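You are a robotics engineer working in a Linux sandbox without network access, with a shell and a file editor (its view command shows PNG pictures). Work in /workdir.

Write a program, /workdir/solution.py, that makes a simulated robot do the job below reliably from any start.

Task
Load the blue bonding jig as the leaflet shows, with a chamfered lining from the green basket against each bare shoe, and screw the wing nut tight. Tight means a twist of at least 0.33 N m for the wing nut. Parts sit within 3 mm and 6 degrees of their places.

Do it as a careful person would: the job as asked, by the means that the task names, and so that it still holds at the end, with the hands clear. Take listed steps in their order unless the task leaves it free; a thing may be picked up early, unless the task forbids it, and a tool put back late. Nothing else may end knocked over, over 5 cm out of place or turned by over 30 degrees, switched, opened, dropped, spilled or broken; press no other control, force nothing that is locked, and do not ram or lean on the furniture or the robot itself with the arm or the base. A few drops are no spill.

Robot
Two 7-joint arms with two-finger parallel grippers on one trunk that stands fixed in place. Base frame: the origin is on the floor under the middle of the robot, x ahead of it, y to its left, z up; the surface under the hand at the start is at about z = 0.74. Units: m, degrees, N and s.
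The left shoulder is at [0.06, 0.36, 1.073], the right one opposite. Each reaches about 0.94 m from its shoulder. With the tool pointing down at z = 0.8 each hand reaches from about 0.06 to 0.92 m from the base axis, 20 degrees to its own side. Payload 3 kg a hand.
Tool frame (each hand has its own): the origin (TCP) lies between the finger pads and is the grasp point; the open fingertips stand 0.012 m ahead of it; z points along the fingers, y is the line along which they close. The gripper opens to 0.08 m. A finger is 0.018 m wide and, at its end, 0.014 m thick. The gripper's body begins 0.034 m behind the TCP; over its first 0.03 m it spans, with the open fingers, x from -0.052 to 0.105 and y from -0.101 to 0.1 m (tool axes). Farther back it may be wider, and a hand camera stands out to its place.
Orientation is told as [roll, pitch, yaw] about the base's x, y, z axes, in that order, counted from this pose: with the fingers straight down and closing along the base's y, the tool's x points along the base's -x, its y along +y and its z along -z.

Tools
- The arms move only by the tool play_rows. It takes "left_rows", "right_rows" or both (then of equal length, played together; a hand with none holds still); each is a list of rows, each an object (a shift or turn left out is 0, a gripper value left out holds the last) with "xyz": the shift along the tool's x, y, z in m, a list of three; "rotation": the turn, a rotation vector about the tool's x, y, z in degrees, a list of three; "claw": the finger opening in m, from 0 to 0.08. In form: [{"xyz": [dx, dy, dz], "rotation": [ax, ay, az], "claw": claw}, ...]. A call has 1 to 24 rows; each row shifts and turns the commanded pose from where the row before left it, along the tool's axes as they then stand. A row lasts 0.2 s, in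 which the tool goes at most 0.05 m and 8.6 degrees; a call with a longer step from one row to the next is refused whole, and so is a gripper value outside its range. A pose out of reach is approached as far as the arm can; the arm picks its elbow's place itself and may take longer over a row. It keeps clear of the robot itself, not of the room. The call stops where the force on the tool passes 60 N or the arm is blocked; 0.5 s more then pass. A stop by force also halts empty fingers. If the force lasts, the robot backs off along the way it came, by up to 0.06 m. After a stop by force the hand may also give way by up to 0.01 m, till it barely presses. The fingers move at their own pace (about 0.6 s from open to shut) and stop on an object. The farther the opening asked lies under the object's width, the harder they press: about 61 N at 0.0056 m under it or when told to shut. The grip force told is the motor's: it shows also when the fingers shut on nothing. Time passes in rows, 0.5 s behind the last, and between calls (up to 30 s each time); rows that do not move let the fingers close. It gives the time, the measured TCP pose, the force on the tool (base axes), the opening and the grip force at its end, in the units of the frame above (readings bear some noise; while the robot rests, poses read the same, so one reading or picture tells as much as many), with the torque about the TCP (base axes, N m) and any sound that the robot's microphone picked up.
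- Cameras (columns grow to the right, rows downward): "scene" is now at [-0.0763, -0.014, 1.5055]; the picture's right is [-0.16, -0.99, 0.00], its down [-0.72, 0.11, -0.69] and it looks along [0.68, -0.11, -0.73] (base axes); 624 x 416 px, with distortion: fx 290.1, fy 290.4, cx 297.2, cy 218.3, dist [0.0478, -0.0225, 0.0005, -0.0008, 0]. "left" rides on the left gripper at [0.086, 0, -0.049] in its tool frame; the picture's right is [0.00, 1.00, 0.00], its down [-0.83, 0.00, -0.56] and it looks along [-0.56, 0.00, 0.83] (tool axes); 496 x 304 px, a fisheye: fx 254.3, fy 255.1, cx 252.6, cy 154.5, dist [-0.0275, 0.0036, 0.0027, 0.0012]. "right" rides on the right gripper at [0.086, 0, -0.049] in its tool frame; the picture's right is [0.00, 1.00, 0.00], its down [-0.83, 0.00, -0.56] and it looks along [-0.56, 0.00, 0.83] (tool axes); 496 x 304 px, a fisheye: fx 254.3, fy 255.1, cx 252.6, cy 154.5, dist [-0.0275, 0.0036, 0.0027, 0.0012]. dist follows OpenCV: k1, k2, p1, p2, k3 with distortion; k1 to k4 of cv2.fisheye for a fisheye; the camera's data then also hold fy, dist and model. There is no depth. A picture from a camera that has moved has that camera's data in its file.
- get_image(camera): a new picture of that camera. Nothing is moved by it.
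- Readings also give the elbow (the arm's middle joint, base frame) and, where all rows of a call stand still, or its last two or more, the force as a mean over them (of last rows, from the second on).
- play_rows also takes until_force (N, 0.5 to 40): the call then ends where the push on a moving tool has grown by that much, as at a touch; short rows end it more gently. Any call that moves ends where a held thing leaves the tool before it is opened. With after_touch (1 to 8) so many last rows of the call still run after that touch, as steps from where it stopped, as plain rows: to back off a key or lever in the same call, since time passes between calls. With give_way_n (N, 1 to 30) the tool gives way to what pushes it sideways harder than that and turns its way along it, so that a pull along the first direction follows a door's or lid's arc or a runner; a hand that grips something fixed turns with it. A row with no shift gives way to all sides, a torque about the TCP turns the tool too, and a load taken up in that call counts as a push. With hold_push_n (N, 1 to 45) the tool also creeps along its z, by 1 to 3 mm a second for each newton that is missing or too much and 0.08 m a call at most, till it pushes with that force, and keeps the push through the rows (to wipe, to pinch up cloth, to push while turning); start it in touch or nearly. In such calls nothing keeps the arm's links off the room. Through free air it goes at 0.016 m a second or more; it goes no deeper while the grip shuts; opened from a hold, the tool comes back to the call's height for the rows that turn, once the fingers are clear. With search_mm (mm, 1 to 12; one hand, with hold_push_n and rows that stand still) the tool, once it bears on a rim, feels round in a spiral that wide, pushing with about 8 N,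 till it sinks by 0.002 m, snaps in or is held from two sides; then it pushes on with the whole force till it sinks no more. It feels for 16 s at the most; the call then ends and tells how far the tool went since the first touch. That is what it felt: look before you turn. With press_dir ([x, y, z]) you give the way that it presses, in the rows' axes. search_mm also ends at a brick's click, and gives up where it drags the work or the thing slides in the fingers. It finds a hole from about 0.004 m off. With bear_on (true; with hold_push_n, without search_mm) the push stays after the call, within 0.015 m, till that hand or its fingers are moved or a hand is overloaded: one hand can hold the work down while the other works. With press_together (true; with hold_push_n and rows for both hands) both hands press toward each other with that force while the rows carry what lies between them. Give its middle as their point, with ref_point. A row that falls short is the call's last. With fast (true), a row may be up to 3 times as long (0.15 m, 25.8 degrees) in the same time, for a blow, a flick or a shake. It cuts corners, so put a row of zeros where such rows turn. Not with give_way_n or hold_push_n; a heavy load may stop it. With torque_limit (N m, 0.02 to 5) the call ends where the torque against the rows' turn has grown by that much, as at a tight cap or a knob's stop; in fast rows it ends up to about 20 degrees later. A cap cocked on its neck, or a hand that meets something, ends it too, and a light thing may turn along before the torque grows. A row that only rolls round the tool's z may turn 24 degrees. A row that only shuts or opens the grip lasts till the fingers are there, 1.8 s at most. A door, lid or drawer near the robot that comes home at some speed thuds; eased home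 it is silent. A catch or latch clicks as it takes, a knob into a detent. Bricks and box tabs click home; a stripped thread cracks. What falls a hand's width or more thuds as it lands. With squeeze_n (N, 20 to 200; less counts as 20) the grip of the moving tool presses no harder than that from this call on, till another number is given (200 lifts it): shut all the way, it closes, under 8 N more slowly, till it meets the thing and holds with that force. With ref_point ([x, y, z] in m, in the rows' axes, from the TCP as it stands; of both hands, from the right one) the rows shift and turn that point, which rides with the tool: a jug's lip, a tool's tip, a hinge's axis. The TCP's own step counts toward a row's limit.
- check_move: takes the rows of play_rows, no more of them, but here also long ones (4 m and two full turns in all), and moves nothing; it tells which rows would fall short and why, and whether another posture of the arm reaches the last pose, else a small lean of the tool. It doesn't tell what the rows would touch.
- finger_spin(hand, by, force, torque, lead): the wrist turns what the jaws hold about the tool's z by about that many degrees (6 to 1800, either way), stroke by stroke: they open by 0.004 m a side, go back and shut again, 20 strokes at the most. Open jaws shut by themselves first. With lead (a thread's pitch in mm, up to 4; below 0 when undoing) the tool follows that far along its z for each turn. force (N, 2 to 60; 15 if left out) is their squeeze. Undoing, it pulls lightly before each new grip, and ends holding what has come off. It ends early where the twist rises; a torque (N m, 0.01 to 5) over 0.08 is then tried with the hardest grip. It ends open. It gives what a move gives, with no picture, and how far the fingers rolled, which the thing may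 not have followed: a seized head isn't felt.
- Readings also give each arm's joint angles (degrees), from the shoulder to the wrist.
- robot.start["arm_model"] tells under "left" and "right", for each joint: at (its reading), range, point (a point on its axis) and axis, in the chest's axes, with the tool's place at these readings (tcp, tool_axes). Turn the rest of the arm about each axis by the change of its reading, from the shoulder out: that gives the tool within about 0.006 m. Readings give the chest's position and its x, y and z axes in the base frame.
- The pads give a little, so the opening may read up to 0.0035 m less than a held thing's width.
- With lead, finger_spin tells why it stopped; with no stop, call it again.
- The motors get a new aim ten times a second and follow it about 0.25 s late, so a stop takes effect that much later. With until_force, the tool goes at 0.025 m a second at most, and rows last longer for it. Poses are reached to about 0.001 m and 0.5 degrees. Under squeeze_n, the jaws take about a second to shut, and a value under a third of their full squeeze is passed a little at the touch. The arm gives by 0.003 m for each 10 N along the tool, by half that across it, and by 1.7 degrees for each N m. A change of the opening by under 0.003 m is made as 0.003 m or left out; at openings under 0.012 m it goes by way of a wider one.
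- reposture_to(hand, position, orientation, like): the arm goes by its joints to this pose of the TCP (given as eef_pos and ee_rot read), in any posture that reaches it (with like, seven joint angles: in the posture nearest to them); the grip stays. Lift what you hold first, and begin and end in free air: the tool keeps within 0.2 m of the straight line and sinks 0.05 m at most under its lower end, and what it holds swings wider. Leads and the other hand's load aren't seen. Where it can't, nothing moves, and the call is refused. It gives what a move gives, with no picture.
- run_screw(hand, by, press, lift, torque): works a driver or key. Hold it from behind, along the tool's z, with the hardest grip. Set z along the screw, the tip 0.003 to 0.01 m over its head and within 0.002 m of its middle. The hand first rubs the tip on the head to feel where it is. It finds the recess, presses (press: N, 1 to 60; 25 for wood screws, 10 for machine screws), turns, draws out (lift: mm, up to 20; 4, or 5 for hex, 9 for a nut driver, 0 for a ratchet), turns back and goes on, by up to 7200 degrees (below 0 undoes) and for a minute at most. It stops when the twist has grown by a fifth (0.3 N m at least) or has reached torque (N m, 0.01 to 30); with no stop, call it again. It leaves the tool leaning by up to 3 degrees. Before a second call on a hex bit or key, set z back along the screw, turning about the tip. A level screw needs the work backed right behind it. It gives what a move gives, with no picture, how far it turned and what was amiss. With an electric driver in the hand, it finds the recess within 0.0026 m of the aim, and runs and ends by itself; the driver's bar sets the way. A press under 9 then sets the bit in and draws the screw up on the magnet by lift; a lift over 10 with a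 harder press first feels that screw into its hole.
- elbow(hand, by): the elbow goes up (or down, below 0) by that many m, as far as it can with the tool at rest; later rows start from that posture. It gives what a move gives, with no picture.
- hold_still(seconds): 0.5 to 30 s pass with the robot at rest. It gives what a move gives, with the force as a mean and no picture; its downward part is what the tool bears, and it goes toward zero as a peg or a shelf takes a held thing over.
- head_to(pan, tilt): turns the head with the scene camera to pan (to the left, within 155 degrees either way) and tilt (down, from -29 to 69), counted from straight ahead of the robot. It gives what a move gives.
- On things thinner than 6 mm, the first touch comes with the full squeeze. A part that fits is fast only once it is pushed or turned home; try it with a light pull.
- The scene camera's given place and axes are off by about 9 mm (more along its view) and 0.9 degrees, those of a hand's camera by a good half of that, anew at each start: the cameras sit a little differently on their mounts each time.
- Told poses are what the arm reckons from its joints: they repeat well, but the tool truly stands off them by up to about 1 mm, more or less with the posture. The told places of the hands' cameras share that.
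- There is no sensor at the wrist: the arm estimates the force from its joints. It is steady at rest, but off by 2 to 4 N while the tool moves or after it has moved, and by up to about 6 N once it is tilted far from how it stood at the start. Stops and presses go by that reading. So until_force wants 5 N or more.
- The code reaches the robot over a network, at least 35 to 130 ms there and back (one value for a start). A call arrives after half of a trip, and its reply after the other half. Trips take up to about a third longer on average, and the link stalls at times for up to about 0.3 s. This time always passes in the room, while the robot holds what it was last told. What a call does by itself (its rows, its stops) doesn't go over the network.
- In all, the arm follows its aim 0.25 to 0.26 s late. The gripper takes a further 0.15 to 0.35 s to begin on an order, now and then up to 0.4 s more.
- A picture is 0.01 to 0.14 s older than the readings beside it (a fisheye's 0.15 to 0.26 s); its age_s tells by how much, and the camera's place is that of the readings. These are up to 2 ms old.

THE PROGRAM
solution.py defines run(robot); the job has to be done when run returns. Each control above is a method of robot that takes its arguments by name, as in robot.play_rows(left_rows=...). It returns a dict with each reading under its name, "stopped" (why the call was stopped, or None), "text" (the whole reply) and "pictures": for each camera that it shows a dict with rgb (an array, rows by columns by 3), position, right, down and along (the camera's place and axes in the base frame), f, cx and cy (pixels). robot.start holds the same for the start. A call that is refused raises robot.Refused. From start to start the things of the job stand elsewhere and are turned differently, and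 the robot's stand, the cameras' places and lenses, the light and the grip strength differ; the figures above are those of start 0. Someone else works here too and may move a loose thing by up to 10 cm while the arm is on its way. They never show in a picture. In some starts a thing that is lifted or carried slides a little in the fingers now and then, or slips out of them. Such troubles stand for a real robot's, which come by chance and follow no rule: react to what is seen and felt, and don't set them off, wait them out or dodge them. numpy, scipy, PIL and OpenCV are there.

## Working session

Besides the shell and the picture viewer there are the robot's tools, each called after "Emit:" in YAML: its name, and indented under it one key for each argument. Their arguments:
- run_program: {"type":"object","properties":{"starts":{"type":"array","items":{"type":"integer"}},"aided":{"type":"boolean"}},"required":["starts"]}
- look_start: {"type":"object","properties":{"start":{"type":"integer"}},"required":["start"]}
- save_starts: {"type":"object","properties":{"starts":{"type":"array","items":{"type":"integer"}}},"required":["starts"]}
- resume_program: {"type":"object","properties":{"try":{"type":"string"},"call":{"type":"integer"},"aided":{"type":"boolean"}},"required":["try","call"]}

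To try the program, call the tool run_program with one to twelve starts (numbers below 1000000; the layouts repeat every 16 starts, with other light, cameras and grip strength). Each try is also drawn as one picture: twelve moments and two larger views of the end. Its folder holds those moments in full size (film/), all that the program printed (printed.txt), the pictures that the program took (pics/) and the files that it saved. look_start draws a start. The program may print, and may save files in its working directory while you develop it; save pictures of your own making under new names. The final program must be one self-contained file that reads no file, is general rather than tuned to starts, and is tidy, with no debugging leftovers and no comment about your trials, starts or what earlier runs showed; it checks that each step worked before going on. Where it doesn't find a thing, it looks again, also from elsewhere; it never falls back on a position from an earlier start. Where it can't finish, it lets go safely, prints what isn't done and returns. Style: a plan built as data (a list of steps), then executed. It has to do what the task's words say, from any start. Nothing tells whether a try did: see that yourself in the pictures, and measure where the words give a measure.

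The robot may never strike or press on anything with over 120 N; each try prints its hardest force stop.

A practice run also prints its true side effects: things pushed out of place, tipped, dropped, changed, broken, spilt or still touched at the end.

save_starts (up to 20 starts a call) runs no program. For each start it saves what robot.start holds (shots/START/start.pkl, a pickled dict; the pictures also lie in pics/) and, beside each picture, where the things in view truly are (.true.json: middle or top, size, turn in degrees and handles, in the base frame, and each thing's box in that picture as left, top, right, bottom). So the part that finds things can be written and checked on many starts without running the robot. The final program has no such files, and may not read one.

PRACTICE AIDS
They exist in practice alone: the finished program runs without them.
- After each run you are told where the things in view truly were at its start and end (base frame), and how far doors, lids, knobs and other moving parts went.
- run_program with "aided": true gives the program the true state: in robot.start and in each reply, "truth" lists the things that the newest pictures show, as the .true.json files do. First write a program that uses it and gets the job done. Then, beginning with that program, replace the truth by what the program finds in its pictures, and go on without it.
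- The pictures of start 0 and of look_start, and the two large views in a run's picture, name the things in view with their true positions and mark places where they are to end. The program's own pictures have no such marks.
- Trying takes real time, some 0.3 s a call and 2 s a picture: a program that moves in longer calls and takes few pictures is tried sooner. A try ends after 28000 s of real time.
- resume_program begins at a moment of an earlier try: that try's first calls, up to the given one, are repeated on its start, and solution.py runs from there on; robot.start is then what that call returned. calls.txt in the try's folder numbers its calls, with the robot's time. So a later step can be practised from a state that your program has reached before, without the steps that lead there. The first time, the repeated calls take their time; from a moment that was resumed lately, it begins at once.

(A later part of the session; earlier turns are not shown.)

```bash
cd /workdir; ls; wc -l dev/p*.py; cat build.sh; cat dev/p8_job.py
```

```text
bak
build.sh
dev
pics
runs
shots
sm.sh
solution.py
start0
v
   218 dev/p1_geom.py
    35 dev/p2_models.py
   214 dev/p3_vision.py
   224 dev/p4_find.py
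   219 dev/p5_hand.py
   175 dev/p6_kinds.py
   302 dev/p7_bench.py
   531 dev/p8_job.py
  1918 total
#!/bin/bash
cd /workdir; cat dev/p[0-9]*_*.py dev/devrun.py dev/$1.py > solution.py
if [ -n "$2" ]; then sed -i "s/^RESUME = None/RESUME = ('$2', $3)/" solution.py; python -c "
import pickle; print('resume call', pickle.load(open('runs/$2/log.pkl','rb'))['states'][$3][0])"; fi
python -c "import solution"
python dev/lint.py


# ---------------------------------------------------------------- doing the job

HOVER, ATTEMPTS, WOUND_BACK = 55.0, 10, 140.0
LOOSE_PARTS_HEIGHT, CLUTTER_HEIGHT = 0.029, 0.048
FEELERS = MM * np.array([(0, 0), (0, 0), (1.4, 0), (-1.4, 0), (0, 1.4), (0, -1.4)])


@dataclass
class Way:
    """How a part gets to a seat: grasp is the tool's pose at the grip, held the part's pose in the tool."""
    hand: Hand
    grip: Grip
    part: Part
    grasp: np.ndarray
    held: np.ndarray
    seat: np.ndarray


class Job:
    def __init__(self, robot):
        self.robot, self.bench = robot, Bench()
        self.hands = [Hand(robot, "right"), Hand(robot, "left")]
        self.active, self.scene = None, None
        self.way, self.holding = None, False
        self.failures = []          # ways that ended in trouble

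    # ------------------------------------------------------------ getting about

    def travel(self, hand, goal, load=None, opening=None):
        """Rise, cross at the least height that clears everything, and come down on the goal."""
        bench, start, boxes = self.bench, hand.aim, hand_boxes(max(hand.opening, opening or 0), 0)
        if load is not None:
            boxes = np.concatenate([boxes, [[load.min(0), load.max(0)]]])
        clouds = bench.clouds(margin=7.0)

        def clear(pose):
            unseen = LOOSE_PARTS_HEIGHT if bench.from_stud(pose[:3, 3]) < 0.26 else CLUTTER_HEIGHT
            return (np.isfinite(hand.strain(pose, 12)) and lowest(pose, boxes) > bench.table + unseen
                    and lowest(pose, BODY_BOXES) > bench.table + CLUTTER_HEIGHT and np.isfinite(crowding(pose, boxes, clouds)))

        bearing = hand.bearing((start[:3, 3] + goal[:3, 3]) / 2)
        detours = [[]] + [[tool_pose((*(hand.shoulder[:2] + polar(away, bearing)), 0), yaw_and_tilt(like)[0])]
                          for away in (0.55, 0.42) for like in (start, goal)]
        for detour, height in itertools.product(detours, bench.table + np.arange(0.06 if load is None else 0.044, 0.33, 0.009)):
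            stops = [raised(pose, max(height - pose[2, 3], 0) / MM) for pose in (start, *detour, goal)]
            if all(map(clear, stops)) and all(clear(p) for a, b in zip(stops, stops[1:]) for p in hand.path(a, b, 15)):
                hand.move(*stops, goal, stride=STRIDE if load is None else LOADED_STRIDE, opening=opening)
                return
        raise Trouble(f"the {hand.side} hand has no clear way")

    def unwind(self, hand):
        """Bring an arm that has wound itself up back to its first posture, high over the table."""
        if hand.wound_up():
            with suppress(Trouble):
                hand.move(raised(hand.aim, max(self.bench.table + 0.27 - hand.aim[2, 3], 0) / MM), stride=LOADED_STRIDE)
            hand.reposture()
            print("DBG unwound", hand.joints)

    def use(self, hand):
        """Make this the hand at work: the other one goes aside, and this one's camera is calibrated."""
        if self.active:
            self.unwind(self.active)
        if self.active not in (None, hand):
            self.travel(self.active, self.active.park)
        self.active = hand
        if not hand.calibrated:
            self.calibrate(hand)

    def viewpoint(self, hand, target, distance, yaw, pitch):
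        """The cost and the pose of the best look at a target, near this heading (from the arm's) and pitch."""
        poses = [(0.03 * abs(y) + 0.1 * abs(p) + hand.strain(pose), pose)
                 for y in (0, 25, -25, 50, -50) for p in (0, -10, -20, -30, -40) if pitch + p > -26
                 for pose in [hand.looking_at(target, distance, hand.bearing(target) + yaw + y, pitch + p)]]
        boxes, clouds = hand_boxes(OPEN), self.bench.clouds(margin=15.0)
        return cheapest(poses, lambda pose: crowding(pose, boxes, clouds) + 3 * self.bench.screened(target, (pose @ hand.camera)[:3, 3])
                        if lowest(pose, boxes) > self.bench.table + 0.088 else np.inf)

    # ------------------------------------------------------------ finding things

    def get_bearings(self):
        """Put both arms aside and find the jig, the basket and the leaflets with the head's camera."""
        for hand in self.hands:
            hand.move(hand.park, opening=OPEN)
        pan, tilt = self.robot.start["head pan, tilt"]
        for turned in (0, 30, -30, 60, -60):
            if turned:
                self.robot.head_to(pan=pan + turned, tilt=tilt)
            self.scene = View(self.robot.get_image(camera="scene")["pictures"]["scene"])
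            jig = find_blue_plate(self.scene, Map((0.6, 0), 0.7, 0.003), TABLE_GUESS + PLATE_THICK * MM)
            if jig is not None:
                self.bench.set_jig(jig)
                self.map_room()
                return
        raise Trouble("the blue jig was not found")

    def map_room(self):
        """Place the basket and the leaflets by the head's picture, shifted so that its jig falls on the known one."""
        bench, jig = self.bench, self.bench.jig[:3, 3]
        shown = find_blue_plate(self.scene, Map(jig, 0.2, 0.003), jig[2])
        if shown is not None:
            self.scene.pose = shift(*(jig - shown[:3, 3])) @ self.scene.pose
        beyond = np.linalg.norm(jig[:2] - self.scene.pose[:2, 3])
        bench.boards = find_boards(self.scene, Map(jig, 0.8, 0.003), bench.table, beyond)
        guess, = scan(self.scene, Map(jig, 0.5, 0.004), BASKET, BASKETS.tint, bench.table, np.arange(0, 180, 3), 1)
        bench.basket = Part(BASKETS, guess)

    def calibrate(self, hand):
        """Look at the jig from several sides to learn where it is and how the hand's camera truly sits."""
        bench, first = self.bench, not any(h.calibrated for h in self.hands)
        views, spotted, guess = [], [], bench.jig
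        for distance, yaw, pitch in ((0.21, 0, 25), (0.17, -75, 22), (0.17, 0, -15), (0.17, 75, 22), (0.17, 60, -5),
                                     (0.19, -45, 0), (0.24, 30, 15), (0.24, -30, 15)):
            pose = self.viewpoint(hand, guess[:3, 3] + 0.01 * UP, distance, yaw, pitch)[1]
            if pose is None or len(views) == 5:
                continue
            self.travel(hand, pose, opening=OPEN)
            view = hand.look()
            unsure = first and not views
            if unsure:
                plate = find_blue_plate(view, Map(guess[:3, 3], 0.16, 0.002), guess[2, 3])
                guess = guess if plate is None else plate
            others = [(p.kind.shape, p.pose) for p in bench.placed]
            support, jig = spot_jig(view, guess, others, (0, 90, 180, 270) if unsure else (0,))
            if support > 0.6:
                views, spotted, guess = views + [view], spotted + [jig], level(jig)
        if len(views) < 3:
            raise Trouble(f"the {hand.side} camera does not make out the jig")
        hand.mount, jig = calibrate(views, spotted)
        hand.calibrated = True
        print("DBG calibrated", hand.side, len(views), as_six(hand.mount), as_six(jig))
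        if first:
            bench.set_jig(jig)
            self.map_room()

    def find_basket(self):
        self.bench.basket.quality = 0.0
        self.survey({BASKETS: 1}, self.bench.basket.middle)

    def take_stock(self):
        self.use(self.hands[0])
        self.find_basket()
        self.survey({SHOES: 3, RINGS: 1, CONES: 1, WASHERS: 1, NUTS: 1})

    def look_at(self, spot, distance, yaw, pitch):
        """A view of a spot by the hand that has it easier, or None if neither gets there."""
        looks = [(cost + 4 * (hand is not self.active), hand, pose) for hand in self.hands
                 for cost, pose in [self.viewpoint(hand, spot, distance, yaw, pitch)] if pose is not None]
        if looks:
            _, hand, pose = min(looks, key=lambda look: look[0])
            self.use(hand)
            with suppress(Trouble):
                self.travel(hand, pose, opening=OPEN)
                return hand.look()
        return None

    def survey(self, wanted, near=None):
        """Look over the table, outward from a place, till as many of each kind are known as wanted."""
        bench = self.bench
        missing = lambda: [kind for kind, count in wanted.items() if len(bench.known(kind)) < count]
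        away = bench.jig[:3, 3] - bench.basket.middle
        spots = bench.spots_round(bench.jig[:3, 3] + 0.13 * away / np.linalg.norm(away) if near is None else near)
        for yaw, distance in ((0, 0.27), (60, 0.22), (-60, 0.22)):
            views = []
            for spot in spots[:40 if yaw == 0 else 9]:
                if not missing():
                    return
                if not any(view.shows_well(spot) for view in views) and (view := self.look_at(spot, distance, yaw, 22)):
                    views.append(view)
                    for kind in missing():
                        bench.notice(view, kind)
                    print("DBG survey", spot, [(p.kind.name, round(p.quality, 2)) for p in bench.loose])

    def search(self):
        """Look for the part that has gone astray: round its last place from three sides, then all over the table."""
        bench, lost = self.bench, self.bench.astray
        if lost.kind is LININGS:
            self.find_basket()
        for spot in bench.spots_round(lost.middle)[:9]:
            views = [view for yaw in (-50, 0, 50) if (view := self.look_at(spot, 0.22, yaw, 22 - abs(yaw) / 3))]
            if len(views) > 1:
                bench.notice_fallen(views, spot)
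            for view in views:
                if bench.astray:
                    bench.notice(view, lost.kind)
            if not bench.astray:
                return
        self.survey({lost.kind: len(bench.known(lost.kind)) + 1}, lost.middle)
        bench.astray = None

    def find(self, kind):
        """The parts of a kind to choose from; one that lies on the jig goes first."""
        bench = self.bench
        if bench.astray:
            self.search()
        elif not bench.known(kind):
            self.survey({kind: 1}, bench.basket.middle if kind is LININGS else None)
        if not bench.known(kind):
            raise Hopeless(f"no {kind.name} was found")
        return [part for part in bench.known(kind) if bench.from_stud(part.cloud).min() < 0.065] or bench.known(kind)

    # ------------------------------------------------------------ choosing a way

    def grasp_cost(self, hand, grip, part, grasp):
        boxes = hand_boxes(grip.opening, grip.width)
        cost = self.bench.table_cost(grasp, boxes) + 0.1 * hand.strain(raised(grasp, HOVER), 8)
        if not np.isfinite(cost) or gap(grasp, BODY_BOXES, part.cloud) < 4:
            return np.inf
        if part.tumbled and min(gap(raised(grasp, by), hand_boxes(grip.opening), part.cloud) for by in (0, 6, 12)) < 0.5:
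            return np.inf
        cost += 8 * min(self.bench.screened(part.cloud[::20], (raised(grasp, 12) @ hand.camera)[:3, 3]), 0.6)
        for failed in self.failures:
            cost += 3 * (failed.hand is hand) * np.exp(-np.sum((as_six(inv(failed.grasp) @ grasp) / 25) ** 2))
        clouds = self.bench.clouds(without=part)
        return cost + crowding(grasp, boxes, clouds) + 2 * max(2.5 - gap(grasp, boxes, clouds[-1][0]), 0)

    def release(self, grip, part, tool):
        """The cost of letting a part go with the tool at this pose, and how far (mm) above it that has to be."""
        bench, fall, boxes = self.bench, part.kind.fall, hand_boxes(grip.loose, grip.width)
        if not np.isfinite(bench.table_cost(raised(tool, fall), boxes)):
            return np.inf, fall
        clouds = bench.clouds(without=part)
        cost = lambda by, clouds: bench.table_cost(raised(tool, by), boxes) + crowding(raised(tool, by), boxes, clouds)
        free = lambda by: np.isfinite(cost(by, clouds))
        low, high = 0.0, 0.0 if free(0) else fall
        if not free(high):
            return np.inf, fall
        while high - low > 0.6:
            low, high = (low, (low + high) / 2) if free((low + high) / 2) else ((low + high) / 2, high)
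        return 0.12 * high + cost(high, clouds[:-1]), high

    def best_seat(self, hand, grip, part, seats, twist):
        """The cost of putting a held part on the easiest of the seats, and that seat; the wrist is now at this twist."""
        twist, weight = (WOUND_BACK, 0.05) if part.kind is NUTS else (twist, 0.003)
        ends = [(hand.strain(seat @ grip.pose), seat) for place in seats for seat in part.kind.spun(place)]
        ends = [(cost + weight * abs(hand.twist(seat @ grip.pose) - twist), seat) for cost, seat in ends if np.isfinite(cost)]
        return cheapest(ends, lambda seat: self.release(grip, part, seat @ grip.pose)[0])

    def chooser(self, grips, parts):
        """A function that gives the easiest way to bring one of the parts to one of some seats, or None."""
        @cache
        def best_grasp(hand, grip):
            costs, motions = grip.slack
            grasps = [(hand.strain(grasp) + cost, (part, grasp)) for part in parts for pose in part.kind.spun(part.pose) @ grip.pose
                      if pose[2, 2] < 0 for cost, grasp in zip(costs, pose @ motions)]
            return cheapest(grasps, lambda item: self.grasp_cost(hand, grip, *item))

        def choose(seats):
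            ways = {}

            def effort(option):
                hand, grip = option
                taking, taken = best_grasp(hand, grip) if any((seat @ grip.pose)[2, 2] < 0 for seat in seats) else (np.inf, None)
                if taken is None:
                    return np.inf
                putting, seat = self.best_seat(hand, grip, taken[0], seats, hand.twist(taken[1]))
                ways[option] = Way(hand, grip, *taken, inv(grip.pose), seat)
                return taking + putting

            cost, option = cheapest([(1.5 * (hand is not self.active) + 1.5 * (not hand.calibrated) + grip.cost, (hand, grip))
                                     for hand in self.hands for grip in grips], effort)
            print("DBG choose", round(cost, 1), option[0].side, as_six(option[1].pose @ shift(z=0.012))[:3], option[1].opening, "lean", *(round(lean(p)) for p in (ways[option].part.pose, ways[option].seat, ways[option].grasp @ DOWN, ways[option].seat @ option[1].pose @ DOWN))) if option and parts[0].quality else 0
            return ways.get(option)

        return choose

    def plan(self, kind, seats):
        """A way to a seat on the jig or, where there is none, to a better place on the table; and which it is."""
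        parts = self.find(kind)
        choose = self.chooser(kind.grips, [part for part in parts if lean(part.pose) < 10])
        if way := (kind is LININGS and choose(seats[:1])) or choose(seats):
            return way, True
        for part in sorted(parts, key=lambda part: lean(part.pose)):
            choose = self.chooser([*kind.grips, *kind.other_grips], [part])
            for places in self.bench.free_places(part):
                while way := choose(places):
                    if lean(way.seat) > 1 or self.chooser(kind.grips, [Part(kind, way.seat)])(seats):
                        return way, False
                    places = [place for place in places if misfit(kind, place, way.seat)[1] > 1]
        self.bench.lose(parts[0])
        raise Trouble(f"no hand can bring the {kind.name} to its seat")

    # ------------------------------------------------------------ taking and putting

    def approach(self, kind, seats):
        """Bring a hand over a part that is still where it was seen; returns its way and whether that leads to the jig."""
        for _ in range(5):
            way, direct = self.plan(kind, seats)
            self.way, hand, grip, part = way, way.hand, way.grip, way.part
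            self.use(hand)
            before = part.pose
            self.travel(hand, raised(way.grasp, HOVER), opening=grip.opening)
            if self.bench.look_again(hand.look(), part):
                way.grasp = part.pose @ inv(before) @ way.grasp
                if max(misfit(kind, part.pose, before)) < 15 and np.isfinite(self.grasp_cost(hand, grip, part, way.grasp)):
                    return way, direct
        raise Trouble(f"the {kind.name} is not where it was seen")

    def pick(self, way):
        """Take a part; from here on its place counts as unknown, till it is seen again."""
        hand, grip, part, name = way.hand, way.grip, way.part, way.part.kind.name
        hold = inv(part.pose) @ way.grasp
        top = (part.cloud[:, 2].max() - lowest(way.grasp, hand_boxes(grip.opening))) / MM
        hand.move(raised(way.grasp, top + 5), stride=15)
        self.bench.lose(part)
        if not self.bench.look_closely(hand.look(), part):
            raise Trouble(f"the {name} has moved")
        hand.trim(raised(part.pose @ hold, top + 3))
        left = hand.lower((hand.pose[2, 3] - (part.pose @ hold)[2, 3]) / MM)
        print("DBG grasp off", as_six(inv(part.pose @ hold) @ hand.pose), left)
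        if left > 1.5:
            raise Trouble(f"the fingers met something at the {name}")
        hand.grip(grip.width - 8)
        print("DBG width", hand.opening)
        if not grip.holds(hand.opening):
            raise Trouble(f"the grip missed the {name}")
        self.holding = True
        hand.move(raised(hand.aim, 22), stride=5)
        self.check_hold(way)

    def check_hold(self, way):
        """Feel whether the part is still in the fingers; if not, it lies somewhere on the way since it was last felt."""
        part, now = self.bench.astray, way.hand.pose @ way.held
        if not way.grip.holds(way.hand.opening):
            part.pose = shift(*(now - part.pose)[:3, 3] / 2) @ part.pose
            raise Trouble(f"the {part.kind.name} slipped from the fingers")
        part.pose = now

    def carry_to(self, way, height):
        self.travel(way.hand, raised(way.seat @ inv(way.held), height), load=carry(way.held, way.part.kind.shape.points))
        self.check_hold(way)

    def see_hold(self, way):
        """Measure how the part sits in the fingers; returns the view and whether the part shows in it."""
        view = way.hand.look()
        held = self.bench.held_in(view, way.part.kind, way.grip)
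        way.held = way.held if held is None else held
        return view, held is not None

    def line_up(self, way, aside):
        """Measure the held part against the jig and bring it just over its seat; returns the tool's seated pose."""
        hand, kind = way.hand, way.part.kind
        for _ in range(3):
            view, seen = self.see_hold(way)
            if not seen:
                raise Trouble(f"the {kind.name} is not seen in the fingers")
            jig = self.bench.jig_in(view, [(kind.shape, view.tool @ way.held)])
            goal = level(jig) @ inv(self.bench.jig) @ way.seat @ inv(way.held) @ shift(*aside)
            off = as_six(inv(goal) @ raised(hand.pose, (goal[2, 3] - hand.pose[2, 3]) / MM))
            print("DBG line up", as_six(inv(self.bench.jig) @ jig), off)
            if np.linalg.norm(off[:3]) < 4 and np.linalg.norm(off[3:]) < 4:
                break
            hand.move(raised(goal, kind.entry + 8), stride=NEAR_STRIDE)
        hand.trim(raised(goal, kind.entry + 3))
        self.check_hold(way)
        return goal

    def feel_in(self, way):
        """Lower a held part onto its seat, trying again a little aside if it catches; returns the tool's seated pose."""
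        hand, kind = way.hand, way.part.kind
        for aside in FEELERS[:, ::-1] if kind is LININGS else FEELERS:
            goal = self.line_up(way, aside)
            above = lambda: (hand.pose[2, 3] - goal[2, 3]) / MM
            end = THREAD_LENGTH - 3 if kind is NUTS else self.release(way.grip, way.part, goal)[1] + 0.3
            hand.lower(above() - end, until=TOUCH if kind is NUTS else FIRM_TOUCH)
            print("DBG lowered", end, above(), hand.force)
            if above() < (THREAD_LENGTH + 2.2 if kind is NUTS else max(kind.fall, end + 1.2) + 0.8):
                return goal
            hand.move(raised(goal, kind.entry + 8), stride=5)
        raise Trouble(f"the {kind.name} does not go onto its seat")

    def let_go(self, hand, grip):
        hand.grip(grip.loose)
        self.holding = False
        hand.move(raised(hand.aim, 15), stride=5)
        hand.move(raised(hand.aim, HOVER - 15), opening=OPEN)

    def set_aside(self, way):
        """Set the part down on the table, to take it anew."""
        hand = way.hand
        self.carry_to(way, 30)
        self.see_hold(way)
        goal = way.seat @ inv(way.held)
        hand.move(raised(goal, 28), stride=NEAR_STRIDE)
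        hand.lower(28 - self.release(way.grip, way.part, goal)[1])
        self.bench.tilted += [way.seat] if lean(way.seat) > 1 else []
        self.let_go(hand, way.grip)

    def fetch(self, kind, seats):
        """Take a part with a grip that brings it to a free seat; on the way it may be set down and taken anew."""
        for _ in range(4):
            way, direct = self.approach(kind, self.bench.free_seats(kind, seats))
            self.pick(way)
            if direct:
                self.carry_to(way, kind.entry + 9)
                return way
            self.set_aside(way)
        raise Trouble(f"no grip brings the {kind.name} to its seat")

    def confirm(self, hand, kind, seat):
        """Check, from more sides if in doubt, that a part sits on its seat; one that is seen off it counts as loose again."""
        bench, seen = self.bench, []
        for yaw in (None, 50, -50):
            pose = None if yaw is None else self.viewpoint(hand, carry(seat, kind.shape.middle), 0.16, yaw, 5)[1]
            if pose is not None:
                self.travel(hand, pose, opening=OPEN)
            part, (distance, angle) = bench.seated_in(hand.look(), kind, seat)
            print("DBG seated", kind.name, round(part.quality, 2), as_six(inv(seat) @ part.pose), distance, angle)
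            if part.quality > 0.45 and distance < 3.5 and angle < 5:
                bench.placed.append(Part(kind, seat, part.quality))
                bench.astray, bench.tilted = None, []
                return
            seen.append(part)
        part = max(seen, key=lambda part: part.quality)
        if part.quality > 0.6:
            bench.add(part)
        raise Trouble(f"the {kind.name} is not on its seat")

    def load(self, kind, seats):
        """Put a part on a free seat, unless one that slipped from the fingers has fallen onto it."""
        for part, seat in itertools.product(self.find(kind), self.bench.free_seats(kind, seats)):
            if max(misfit(kind, part.pose, seat)) < 4:
                self.bench.lose(part)
                self.confirm(self.active, kind, seat)
                return
        way = self.fetch(kind, seats)
        self.feel_in(way)
        self.let_go(way.hand, way.grip)
        self.confirm(way.hand, kind, way.seat)

    # ------------------------------------------------------------ the wing nut

    def start_thread(self, kind, seats):
        """Set the nut on the stud and give it its first turn under a light push."""
        way = self.fetch(kind, seats)
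        hand = way.hand
        seated = self.feel_in(way)[2, 3]
        stud, start, stroke = (hand.pose @ way.held)[:3, 3], raised(hand.aim, -1.5), hand.twist(hand.aim) + 90
        stopped = hand.play([about(stud, turn(z=-angle)) @ raised(start, -PITCH * angle / 360)
                             for angle in np.linspace(0, stroke, int(stroke / SWING) + 2)], torque_limit=TIGHT / 2)
        print("DBG nut started", (hand.pose[2, 3] - seated) / MM, stopped, hand.force, hand.moment)
        nut = shift(*way.seat[:3, 3]) @ shift(z=hand.pose[2, 3] - seated) @ turn(z=heading(hand.pose @ way.held))
        self.let_go(hand, way.grip)
        self.confirm(hand, kind, nut)

    def tighten(self):
        """Turn the nut by its hub, half a turn a stroke, till the twist has risen twice at the seat."""
        hand, bench, nut = self.active, self.bench, self.bench.placed[-1]
        seat, wide = bench.jig @ shift(z=NUT_SEAT * MM), BY_THE_WINGS.opening
        tools = [nut.pose @ turn(z=angle) @ BY_THE_HUB.pose for angle in (0, 180)]
        tool = min(tools, key=lambda pose: abs(hand.twist(pose) - 40))
        self.travel(hand, raised(tool, 24), opening=wide)
        if hand.lower((hand.pose[2, 3] - tool[2, 3]) / MM) > 2:
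            raise Trouble("the fingers met something at the wing nut")
        hand.trim(tool)
        height, stops = (nut.pose[2, 3] - seat[2, 3]) / MM, 0
        while stops < 2:
            if height < -4.5:
                raise Trouble("the wing nut does not come tight")
            hand.grip(0)
            if abs(hand.opening - BY_THE_HUB.width) > 3:
                raise Trouble("the grip missed the wing nut")
            before = hand.twist(hand.pose)
            stopped = hand.roll(60 if stops else before + 90, 2.6 if stops else 23 if height > 4 else SWING,
                                PITCH * (height > 0), torque_limit=TIGHT)
            stroke = before - hand.twist(hand.pose)
            print("DBG stroke", round(height, 1), round(stroke), hand.force, hand.moment, round(hand.opening, 1))
            if stopped and "torque" not in stopped:
                raise Trouble(f"the turn was held up: {stopped}")
            height, stops = height - PITCH * stroke / 360, stops + 1 if stopped else 0
            nut.pose = about(seat[:3, 3], turn(z=-stroke)) @ raised(nut.pose, -PITCH * stroke / 360)
            if stops < 2 and hand.twist(hand.pose) < -45:
                hand.grip(wide)
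                hand.roll(-180)
        self.let_go(hand, BY_THE_WINGS)
        bench.placed.remove(nut)
        part, (distance, angle) = bench.seated_in(hand.look(), NUTS, shift(*seat[:3, 3]) @ turn(z=heading(nut.pose)))
        bench.placed.append(part)
        print("DBG tight", round(part.quality, 2), as_six(inv(seat) @ part.pose), distance, angle)
        if height > 3 and (part.quality < 0.45 or distance > 3):
            raise Hopeless("the wing nut jams before it is down")

    # ------------------------------------------------------------ carrying out the plan

    def recover(self):
        """After a trouble: set down what the hand still holds, and bring the hand into free air."""
        hand, way, holding = self.active, self.way, self.holding
        self.way, self.holding = None, False
        self.failures += [way] if way else []
        if hand is None:
            return
        hand.move(raised(hand.aim, 10 if holding else 0), stride=5)
        if holding and way.grip.holds(hand.opening):
            self.unwind(hand)
            seats = (self.best_seat(hand, way.grip, way.part, places, hand.twist(hand.aim))[1]
                     for places in self.bench.free_places(way.part))
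            way.seat = next((seat for seat in seats if seat is not None), way.part.pose)
            self.set_aside(way)
        else:
            hand.grip(way.grip.opening if way else hand.opening + 14)
            hand.move(raised(hand.aim, max(self.bench.table + 0.11 - hand.aim[2, 3], 0.005) / MM), stride=NEAR_STRIDE)

    def carry_out(self, action, *arguments):
        """Do one step of the plan, with new attempts after troubles; returns whether it is done."""
        troubled = False
        for _ in range(ATTEMPTS):
            try:
                if troubled:
                    self.recover()
                getattr(self, action)(*arguments)
                self.way = None
                return True
            except (Trouble, self.robot.Refused) as trouble:
                print(f"Trouble: {trouble}.")
                troubled = True
                if isinstance(trouble, Hopeless):
                    break
        return False

    def withdraw(self):
        """Let go of everything and put the arm aside."""
        for _ in range(3):
            try:
                self.recover()
                if self.active:
                    self.unwind(self.active)
                    self.travel(self.active, self.active.park, opening=OPEN)
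                return
            except (Trouble, self.robot.Refused) as trouble:
                print(f"Trouble: {trouble}.")
```

```bash
cd /workdir; cat dev/p6_kinds.py; cat dev/t3.py dev/devrun.py
```

```text
# ---------------------------------------------------------------- the parts and the plan

def slacks(leans=(0,), twists=(0,), offsets=(0,)):
    """Ways for a hand to stand off its grip, which the part takes up as the fingers shut: their costs and motions."""
    both_ways = lambda values: sorted({sign * value for value in values for sign in (1, -1)})
    errors = np.array([(0, y, 0, a, 0, c) for a in both_ways(leans) for c in both_ways(twists) for y in both_ways(offsets)])
    return 0.12 * np.abs(errors).sum(1), np.array([about(FINGERTIP * MM * UP, nudge(error)) for error in errors])


EXACT = slacks()


@dataclass(eq=False)
class Grip:
    """A hold on a part (mm)."""
    pose: np.ndarray                # the tool's pose in the part's frame
    width: float                    # the opening with the part between the pads
    opening: float                  # the opening before the grip
    cost: float
    slack: tuple

    @property
    def loose(self):
        return min(max(self.width + 7, 14), OPEN)

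    def holds(self, opening):
        return max(self.width - 4, 0.8) < opening < self.width + 3


def from_above(place, yaws, width, opening, cost=0.0, pitches=(0, 8, -8, 16, -16, 24, 32), slack=EXACT):
    """Grips on an upright part, with the fingertips' lowest corner near a place."""
    return [Grip(tool_pose((place + 6 * abs(np.sin(np.radians(pitch))) * UP) * MM, yaw, pitch) @ shift(z=-FINGERTIP * MM),
                 width, opening, cost + 0.1 * abs(pitch), slack) for yaw in yaws for pitch in pitches]


def all_round(place, rotation, depth, width, opening, cost, slack=EXACT, asides=(0,)):
    """Grips from all sides of a line (the y axis after a rotation), with the fingertips reaching past it by depth."""
    return [Grip(nudge([*place, *rotation]) @ turn(z=yaw) @ turn(y=pitch) @ shift(aside * MM, 0, (depth - FINGERTIP) * MM),
                 width, opening, cost + abs(aside) / 4, slack)
            for yaw in (0, 180) for aside in asides for pitch in np.arange(0, 360, 7.5)]


@dataclass(eq=False)
class Kind:
    """A sort of part: how it looks, how it is gripped and how it is let go (mm, degrees)."""
    name: str
    shape: Shape
    period: int                     # it looks the same after this turn; 0 if it is round
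    hues: tuple                     # the ranges of its yellowness and redness
    tint: tuple                     # weights of the tints in which it stands out from the ground
    grips: tuple = ()               # holds with which it can be put on the jig
    other_grips: tuple = ()         # holds with which it can only be moved to a better place
    entry: float = 0.0              # the height over its seat at which it can first touch the jig
    fall: float = 0.0               # the greatest height over its seat at which it may be let go
    floors: tuple = (0,)            # the heights over the table at which it is looked for
    lookalikes: tuple = ()          # changes of its pose after which it looks nearly the same
    rests: tuple = ()               # the tilts at which it can lie after a fall, other than upright
    tilts: tuple = ()               # the tilts at which it is set down to right it, the better ones first

    def __post_init__(self):
        self.spins = np.array([turn(z=angle) for angle in range(0, 360, self.period or 15)])

    def spun(self, pose):
        """The poses at which it looks just as at this one."""
        return pose @ self.spins

    def headings(self, tilt, step):
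        """A tilt, turned in steps about the vertical as far as that makes it look different."""
        return [turn(z=yaw) @ tilt for yaw in range(0, (self.period or 1) if abs(tilt[2, 2]) > 0.99 else 360, step)]

    def lying(self, turned):
        """Its pose after a turn, with its middle over the origin and its lowest point on the ground."""
        return shift(*-carry(turned, self.shape.middle)[:2], -carry(turned, self.shape.points)[:, 2].min()) @ turned


@dataclass(eq=False)
class Part:
    kind: Kind
    pose: np.ndarray
    quality: float = 0.0
    tumbled: bool = False           # its height and tilt are not known from the floor that it stands on

    @property
    def middle(self):
        return carry(self.pose, self.kind.shape.middle)

    @property
    def body(self):
        return self.kind.shape, self.pose

    @property
    def cloud(self):
        return carry(self.pose, self.kind.shape.cloud)

    @property
    def freedom(self):
        """How far a fit may be expected to shift and turn it (base axes)."""
        return np.array([3, 3, 3, 4, 4, 4] if self.tumbled else [3, 3, 0.4, 0.01, 0.01, 4 if self.kind.period else 0.01])

    def overlap(self, other):
        """The share of this part that, seen from above, lies on the other."""
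        return np.mean(cKDTree(other.cloud[:, :2]).query(self.cloud[:, :2])[0] < 2 * MM)


GREY, ORANGE, BRASS = ((-0.2, 0.25), (-0.14, 0.17)), ((0.18, 1.05), (0.04, 0.46)), ((0.33, 1.9), (-0.03, 0.42))
LEANS = (0, 5, 10, 14, 18, 23)


def lining_grips(places, slack):
    """Grips on a lining's wall at these angles along it; those with its longer end before the camera cost less."""
    return [grip for angle in places for yaw in (90, -90) for z, opening, cost in ((11, 22, 0), (11.5, 12.5, 1.5), (14.5, 10, 4))
            for grip in from_above((*polar(51.7, angle), z), [angle + yaw], 4.5, opening,
                                   cost + abs(angle) * (0.06 if angle * yaw > 0 else 0.14), (0, 6, 12, 18, -6, -12, 24), slack)]


SHOES = Kind("shoe", SHOE, 360, GREY, (0.2, 0, 0),
             from_above((30.3, 0, 10.5), (0, 180), 76, OPEN) + from_above((30.3, 0, 14.5), (0, 180), 76, OPEN, 1.5),
             [grip for depth in (6, 3, 0) for grip in all_round((30.3, 0, 9.75), (0, 0, 0), depth, 76, OPEN, 4 - depth / 3)]
             + all_round((37.3, 0, 9.75), (90, 0, 0), 3, 19.5, 36, 2, slacks((0, 12)))
             + [grip for angle in (0, 25, -25) for depth in (1, -4)
                for grip in all_round((*polar(37, angle), 9.75), (0, 0, angle + 90), depth, 23.4, 38, 3 - depth / 2, slacks((0, 12)))[::2]],
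             entry=16.1, fall=9.5, lookalikes=[shift(z=SHOE_HEIGHT * MM) @ turn(x=180)],
             rests=[turn(y=90), turn(y=-90)], tilts=[turn(y=a) for a in (30, -30, 37.5, -37.5, 90, -90, 105, -105, 180)])
RINGS = Kind("clamp ring", RING, 0, GREY, (-0.4, 0, 0), from_above((0, 57.6, 4.5), (0, 180), 6.3, 24), entry=19.5, fall=18.5)
LININGS = Kind("lining", LINING, 360, ORANGE, (0, 0.6, 1.4),
               lining_grips([0], slacks(LEANS)) + lining_grips([12, -12, 22, -22], slacks(LEANS[:2])),
               lining_grips([12, -12, 22, -22], slacks(LEANS[2:]))
               + from_above((51.7, 0, 11), (90, -90), 4.5, 70, 8, (6, 15, 24), slacks((0, 10, 18), (0, 20, 35), (0, 12, 22)))
               + all_round((51, 0, 9.6), (90, 0, 0), 4, 19.2, 32, 3, slacks(LEANS[:3]))
               + all_round((51, 0, 9.6), (90, 0, 0), 4, 19.2, OPEN, 8, slacks((0, 10, 16, 22), (0, 20, 35, 48), (0, 10, 18, 26)))
               + [grip for angle in (20, -20) for depth, opening, cost, slack in (
                   (2, 32, 4, slacks(LEANS[:4])), (1, OPEN, 8, slacks((0, 10), (0, 20, 35), (0, 10, 18, 26))))
                  for grip in all_round((*polar(51, angle), 9.6), (90, 0, 0), depth, 19.2, opening, cost, slack)]
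               + [grip for depth in (6, 3) for grip in all_round((43, 0, 9.6), (0, 0, 0), depth, 58.8, 68, 5 - depth / 3, slacks(LEANS[:3]))],
               entry=19.5, fall=11.5, floors=(3,), lookalikes=[turn(z=along_arc) for along_arc in np.arange(-18, 19, 1.5)],
               rests=[turn(y=90), turn(y=-90)], tilts=[turn(y=a) for a in (-15, 15, -22.5, 90)]
               + [turn(y=90) @ turn(z=a) for a in (75, -75, 90, -90, 97.5, -97.5, 180)])
CONES = Kind("spreader cone", CONE, 0, GREY, (0, 0, 0), from_above((0, 0, 18.5), [0], 29.5, 44),
             from_above((0, 0, 18.5), [0], 29.5, 44, 1, slack=slacks([10])) + all_round((0, 0, 14.5), (0, 0, 0), 4, 57.4, 70, 2),
             entry=44.2, fall=20, rests=[turn(y=180)], tilts=[turn(y=a) for a in (30, 60, 82.5, 90, 95, 180)])
WASHERS = Kind("washer", WASHER, 0, GREY, (-0.2, -0.3, 0),
               from_above((0, 0, -4), [0], 29, 44) + from_above((0, 0, 2.1), [0], 29, 44, 4), entry=18.2, fall=9, floors=(12, 0))
BY_THE_HUB, = from_above((0, 0, 3), [0], 20.3, 36, pitches=[0])
BY_THE_WINGS, = from_above((0, 0, 8), [90], 48.6, 62, 1, pitches=[0])
NUTS = Kind("wing nut", NUT, 180, BRASS, (0, 1.2, 0), [BY_THE_HUB, BY_THE_WINGS],
            from_above((0, 0, 3), [0], 20.3, 36) + from_above((19, 0, 15), (0, 180), 3.8, 18, 4)
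            + [grip for y in (0, 4, -4) for grip in from_above((0, y, 8), [90], 48.6, 58, 1 + abs(y) / 2)]
            + all_round((0, 0, 14), (0, 0, 90), 3.5, 48.6, 60, 4, slacks(LEANS[:2]), (0, 5, -5))
            + all_round((0, 0, 5.15), (90, 0, 0), -2, 10.3, 20, 6), entry=14.2, fall=8,
            rests=[turn(y=a) @ turn(z=b) for a, b in ((125, 90), (90, 70), (90, 110))],
            tilts=[turn(y=a) @ turn(z=90) for a in (15, 30, 38, 42, 46, 125, 110)])
BASKETS = Kind("basket", BASKET, 180, ((-9, 9), (-9, 9)), (0, 0, 0))

CONE_SEAT, WASHER_SEAT, NUT_SEAT, THREAD_LENGTH, PITCH = 7.0, 33.3, 37.0, 10.0, 1.5
TIGHT = 0.8
ROUND_THE_JIG = [turn(z=station) for station in STATIONS]
ON_THE_WASHER = [shift(z=NUT_SEAT * MM) @ turn(z=angle) for angle in range(0, 180, 15)]

PLAN = [
    ("find the jig", "get_bearings"),
    ("find the parts", "take_stock"),
    ("put the first shoe on its pins", "load", SHOES, ROUND_THE_JIG),
    ("put the second shoe on its pins", "load", SHOES, ROUND_THE_JIG),
    ("put the third shoe on its pins", "load", SHOES, ROUND_THE_JIG),
    ("lay the clamp ring round the shoes", "load", RINGS, [shift()]),
    ("stand the first lining between a shoe and the ring", "load", LININGS, ROUND_THE_JIG),
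    ("stand the second lining between a shoe and the ring", "load", LININGS, ROUND_THE_JIG),
    ("stand the third lining between a shoe and the ring", "load", LININGS, ROUND_THE_JIG),
    ("put the spreader cone on the stud", "load", CONES, [shift(z=CONE_SEAT * MM)]),
    ("put the washer on the cone", "load", WASHERS, [shift(z=WASHER_SEAT * MM)]),
    ("start the wing nut on its thread", "start_thread", NUTS, ON_THE_WASHER),
    ("screw the wing nut tight", "tighten"),
]


RESUME = None
def run(robot):
    import pickle, time, traceback
    np.set_printoptions(precision=2, suppress=True, linewidth=170, legacy="1.25")
    rec, states, first = Recorder(robot), {}, 0
    try:
        if RESUME:
            old = pickle.load(open(f"/workdir/runs/{RESUME[0]}/log.pkl", "rb")); first = RESUME[1]
            rec.n = old["states"][first][0]; rec.log = old["log"][:rec.n + 1]; rec.start = unstrip(rec.log[0][2]); states = {k: v for k, v in old["states"].items() if k < first}
        job = Job(rec)
        if RESUME: load_state(job, old["states"][first][1])
        result = "ALL DONE"
        for i, (words, *step) in list(enumerate(PLAN))[first:]:
            states[i] = rec.n, dump_state(job)
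            print("== step", i, words, "call", rec.n, "cpu", round(time.process_time()))
            if not job.carry_out(*step):
                result = "NOT DONE " + words; break
        states[99] = rec.n, dump_state(job)
        job.withdraw()
    except Exception:
        print(traceback.format_exc()); result = "CRASH " + traceback.format_exc()[-300:]
    finally:
        pickle.dump(dict(log=rec.log, states=states), open("log.pkl", "wb"))
    print(result)


import builtins
_LOG = []
def print(*a):
    line = " ".join(map(str, a)); _LOG.append(line)
    open("dbg.txt", "a").write(line + "\n")
    if not line.startswith(("DBG", "==", "   [")): builtins.print(line[:400])


class Recorder:
    def __init__(self, robot):
        self.robot, self.start, self.Refused, self.log, self.n = robot, robot.start, robot.Refused, [], 0
        self.log.append(("start", {}, self.strip(robot.start)))

    @staticmethod
    def strip(r):
        r = dict(r)
        r["pictures"] = {k: {a: (cv2.imencode(".png", b)[1] if a == "rgb" else b) for a, b in p.items()} for k, p in r.get("pictures", {}).items()}
        return r

    def __getattr__(self, name):
        def call(**kw):
            r = getattr(self.robot, name)(**kw)
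            self.n += 1
            self.log.append((name, kw, self.strip(r)))
            if r.get("stopped"): print("   [%d] stopped:" % self.n, r["stopped"])
            if name == "get_image": print("   [%d] picture" % self.n)
            odd = [l for l in r.get("text", "").splitlines() if not l.startswith(("left_", "right_", "chest", "head", "time", "taken", "left joints", "right joints", "stopped"))]
            if odd: print("   [%d]" % self.n, odd)
            return r
        return call


def dump_state(job):
    b = job.bench
    P = lambda p: p and (p.kind.name, p.pose, p.quality, p.tumbled)
    return dict(jig=b.jig, table=b.table, basket=P(b.basket), rest=b.rest, boards=b.boards, loose=[P(p) for p in b.loose], placed=[P(p) for p in b.placed],
                ground=list(b.ground), astray=P(b.astray), active=job.active and job.active.side, hands=[(h.mount, h.calibrated, h.aim, h.pose, h.opening) for h in job.hands])


def load_state(job, s):
    b = job.bench
    K = {k.name: k for k in (SHOES, RINGS, LININGS, CONES, WASHERS, NUTS, BASKETS)}
    P = lambda p: p and Part(K[p[0]], *p[1:])
    b.jig, b.table, b.basket, b.rest, b.boards, b.ground = s["jig"], s["table"], P(s["basket"]), s["rest"], s["boards"], list(s.get("ground", s.get("vacated")))
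    b.astray = P(s.get("astray"))
    b.loose, b.placed = [P(p) for p in s["loose"]], [P(p) for p in s["placed"]]
    for h, x in zip(job.hands, s["hands"]):
        h.mount, h.calibrated, h.aim, h.pose, h.opening = x
        if h.side == s["active"]: job.active = h


def unstrip(r):
    r = dict(r)
    r["pictures"] = {k: {a: (cv2.imdecode(b, -1) if a == "rgb" else b) for a, b in p.items()} for k, p in r.get("pictures", {}).items()}
    return r
```

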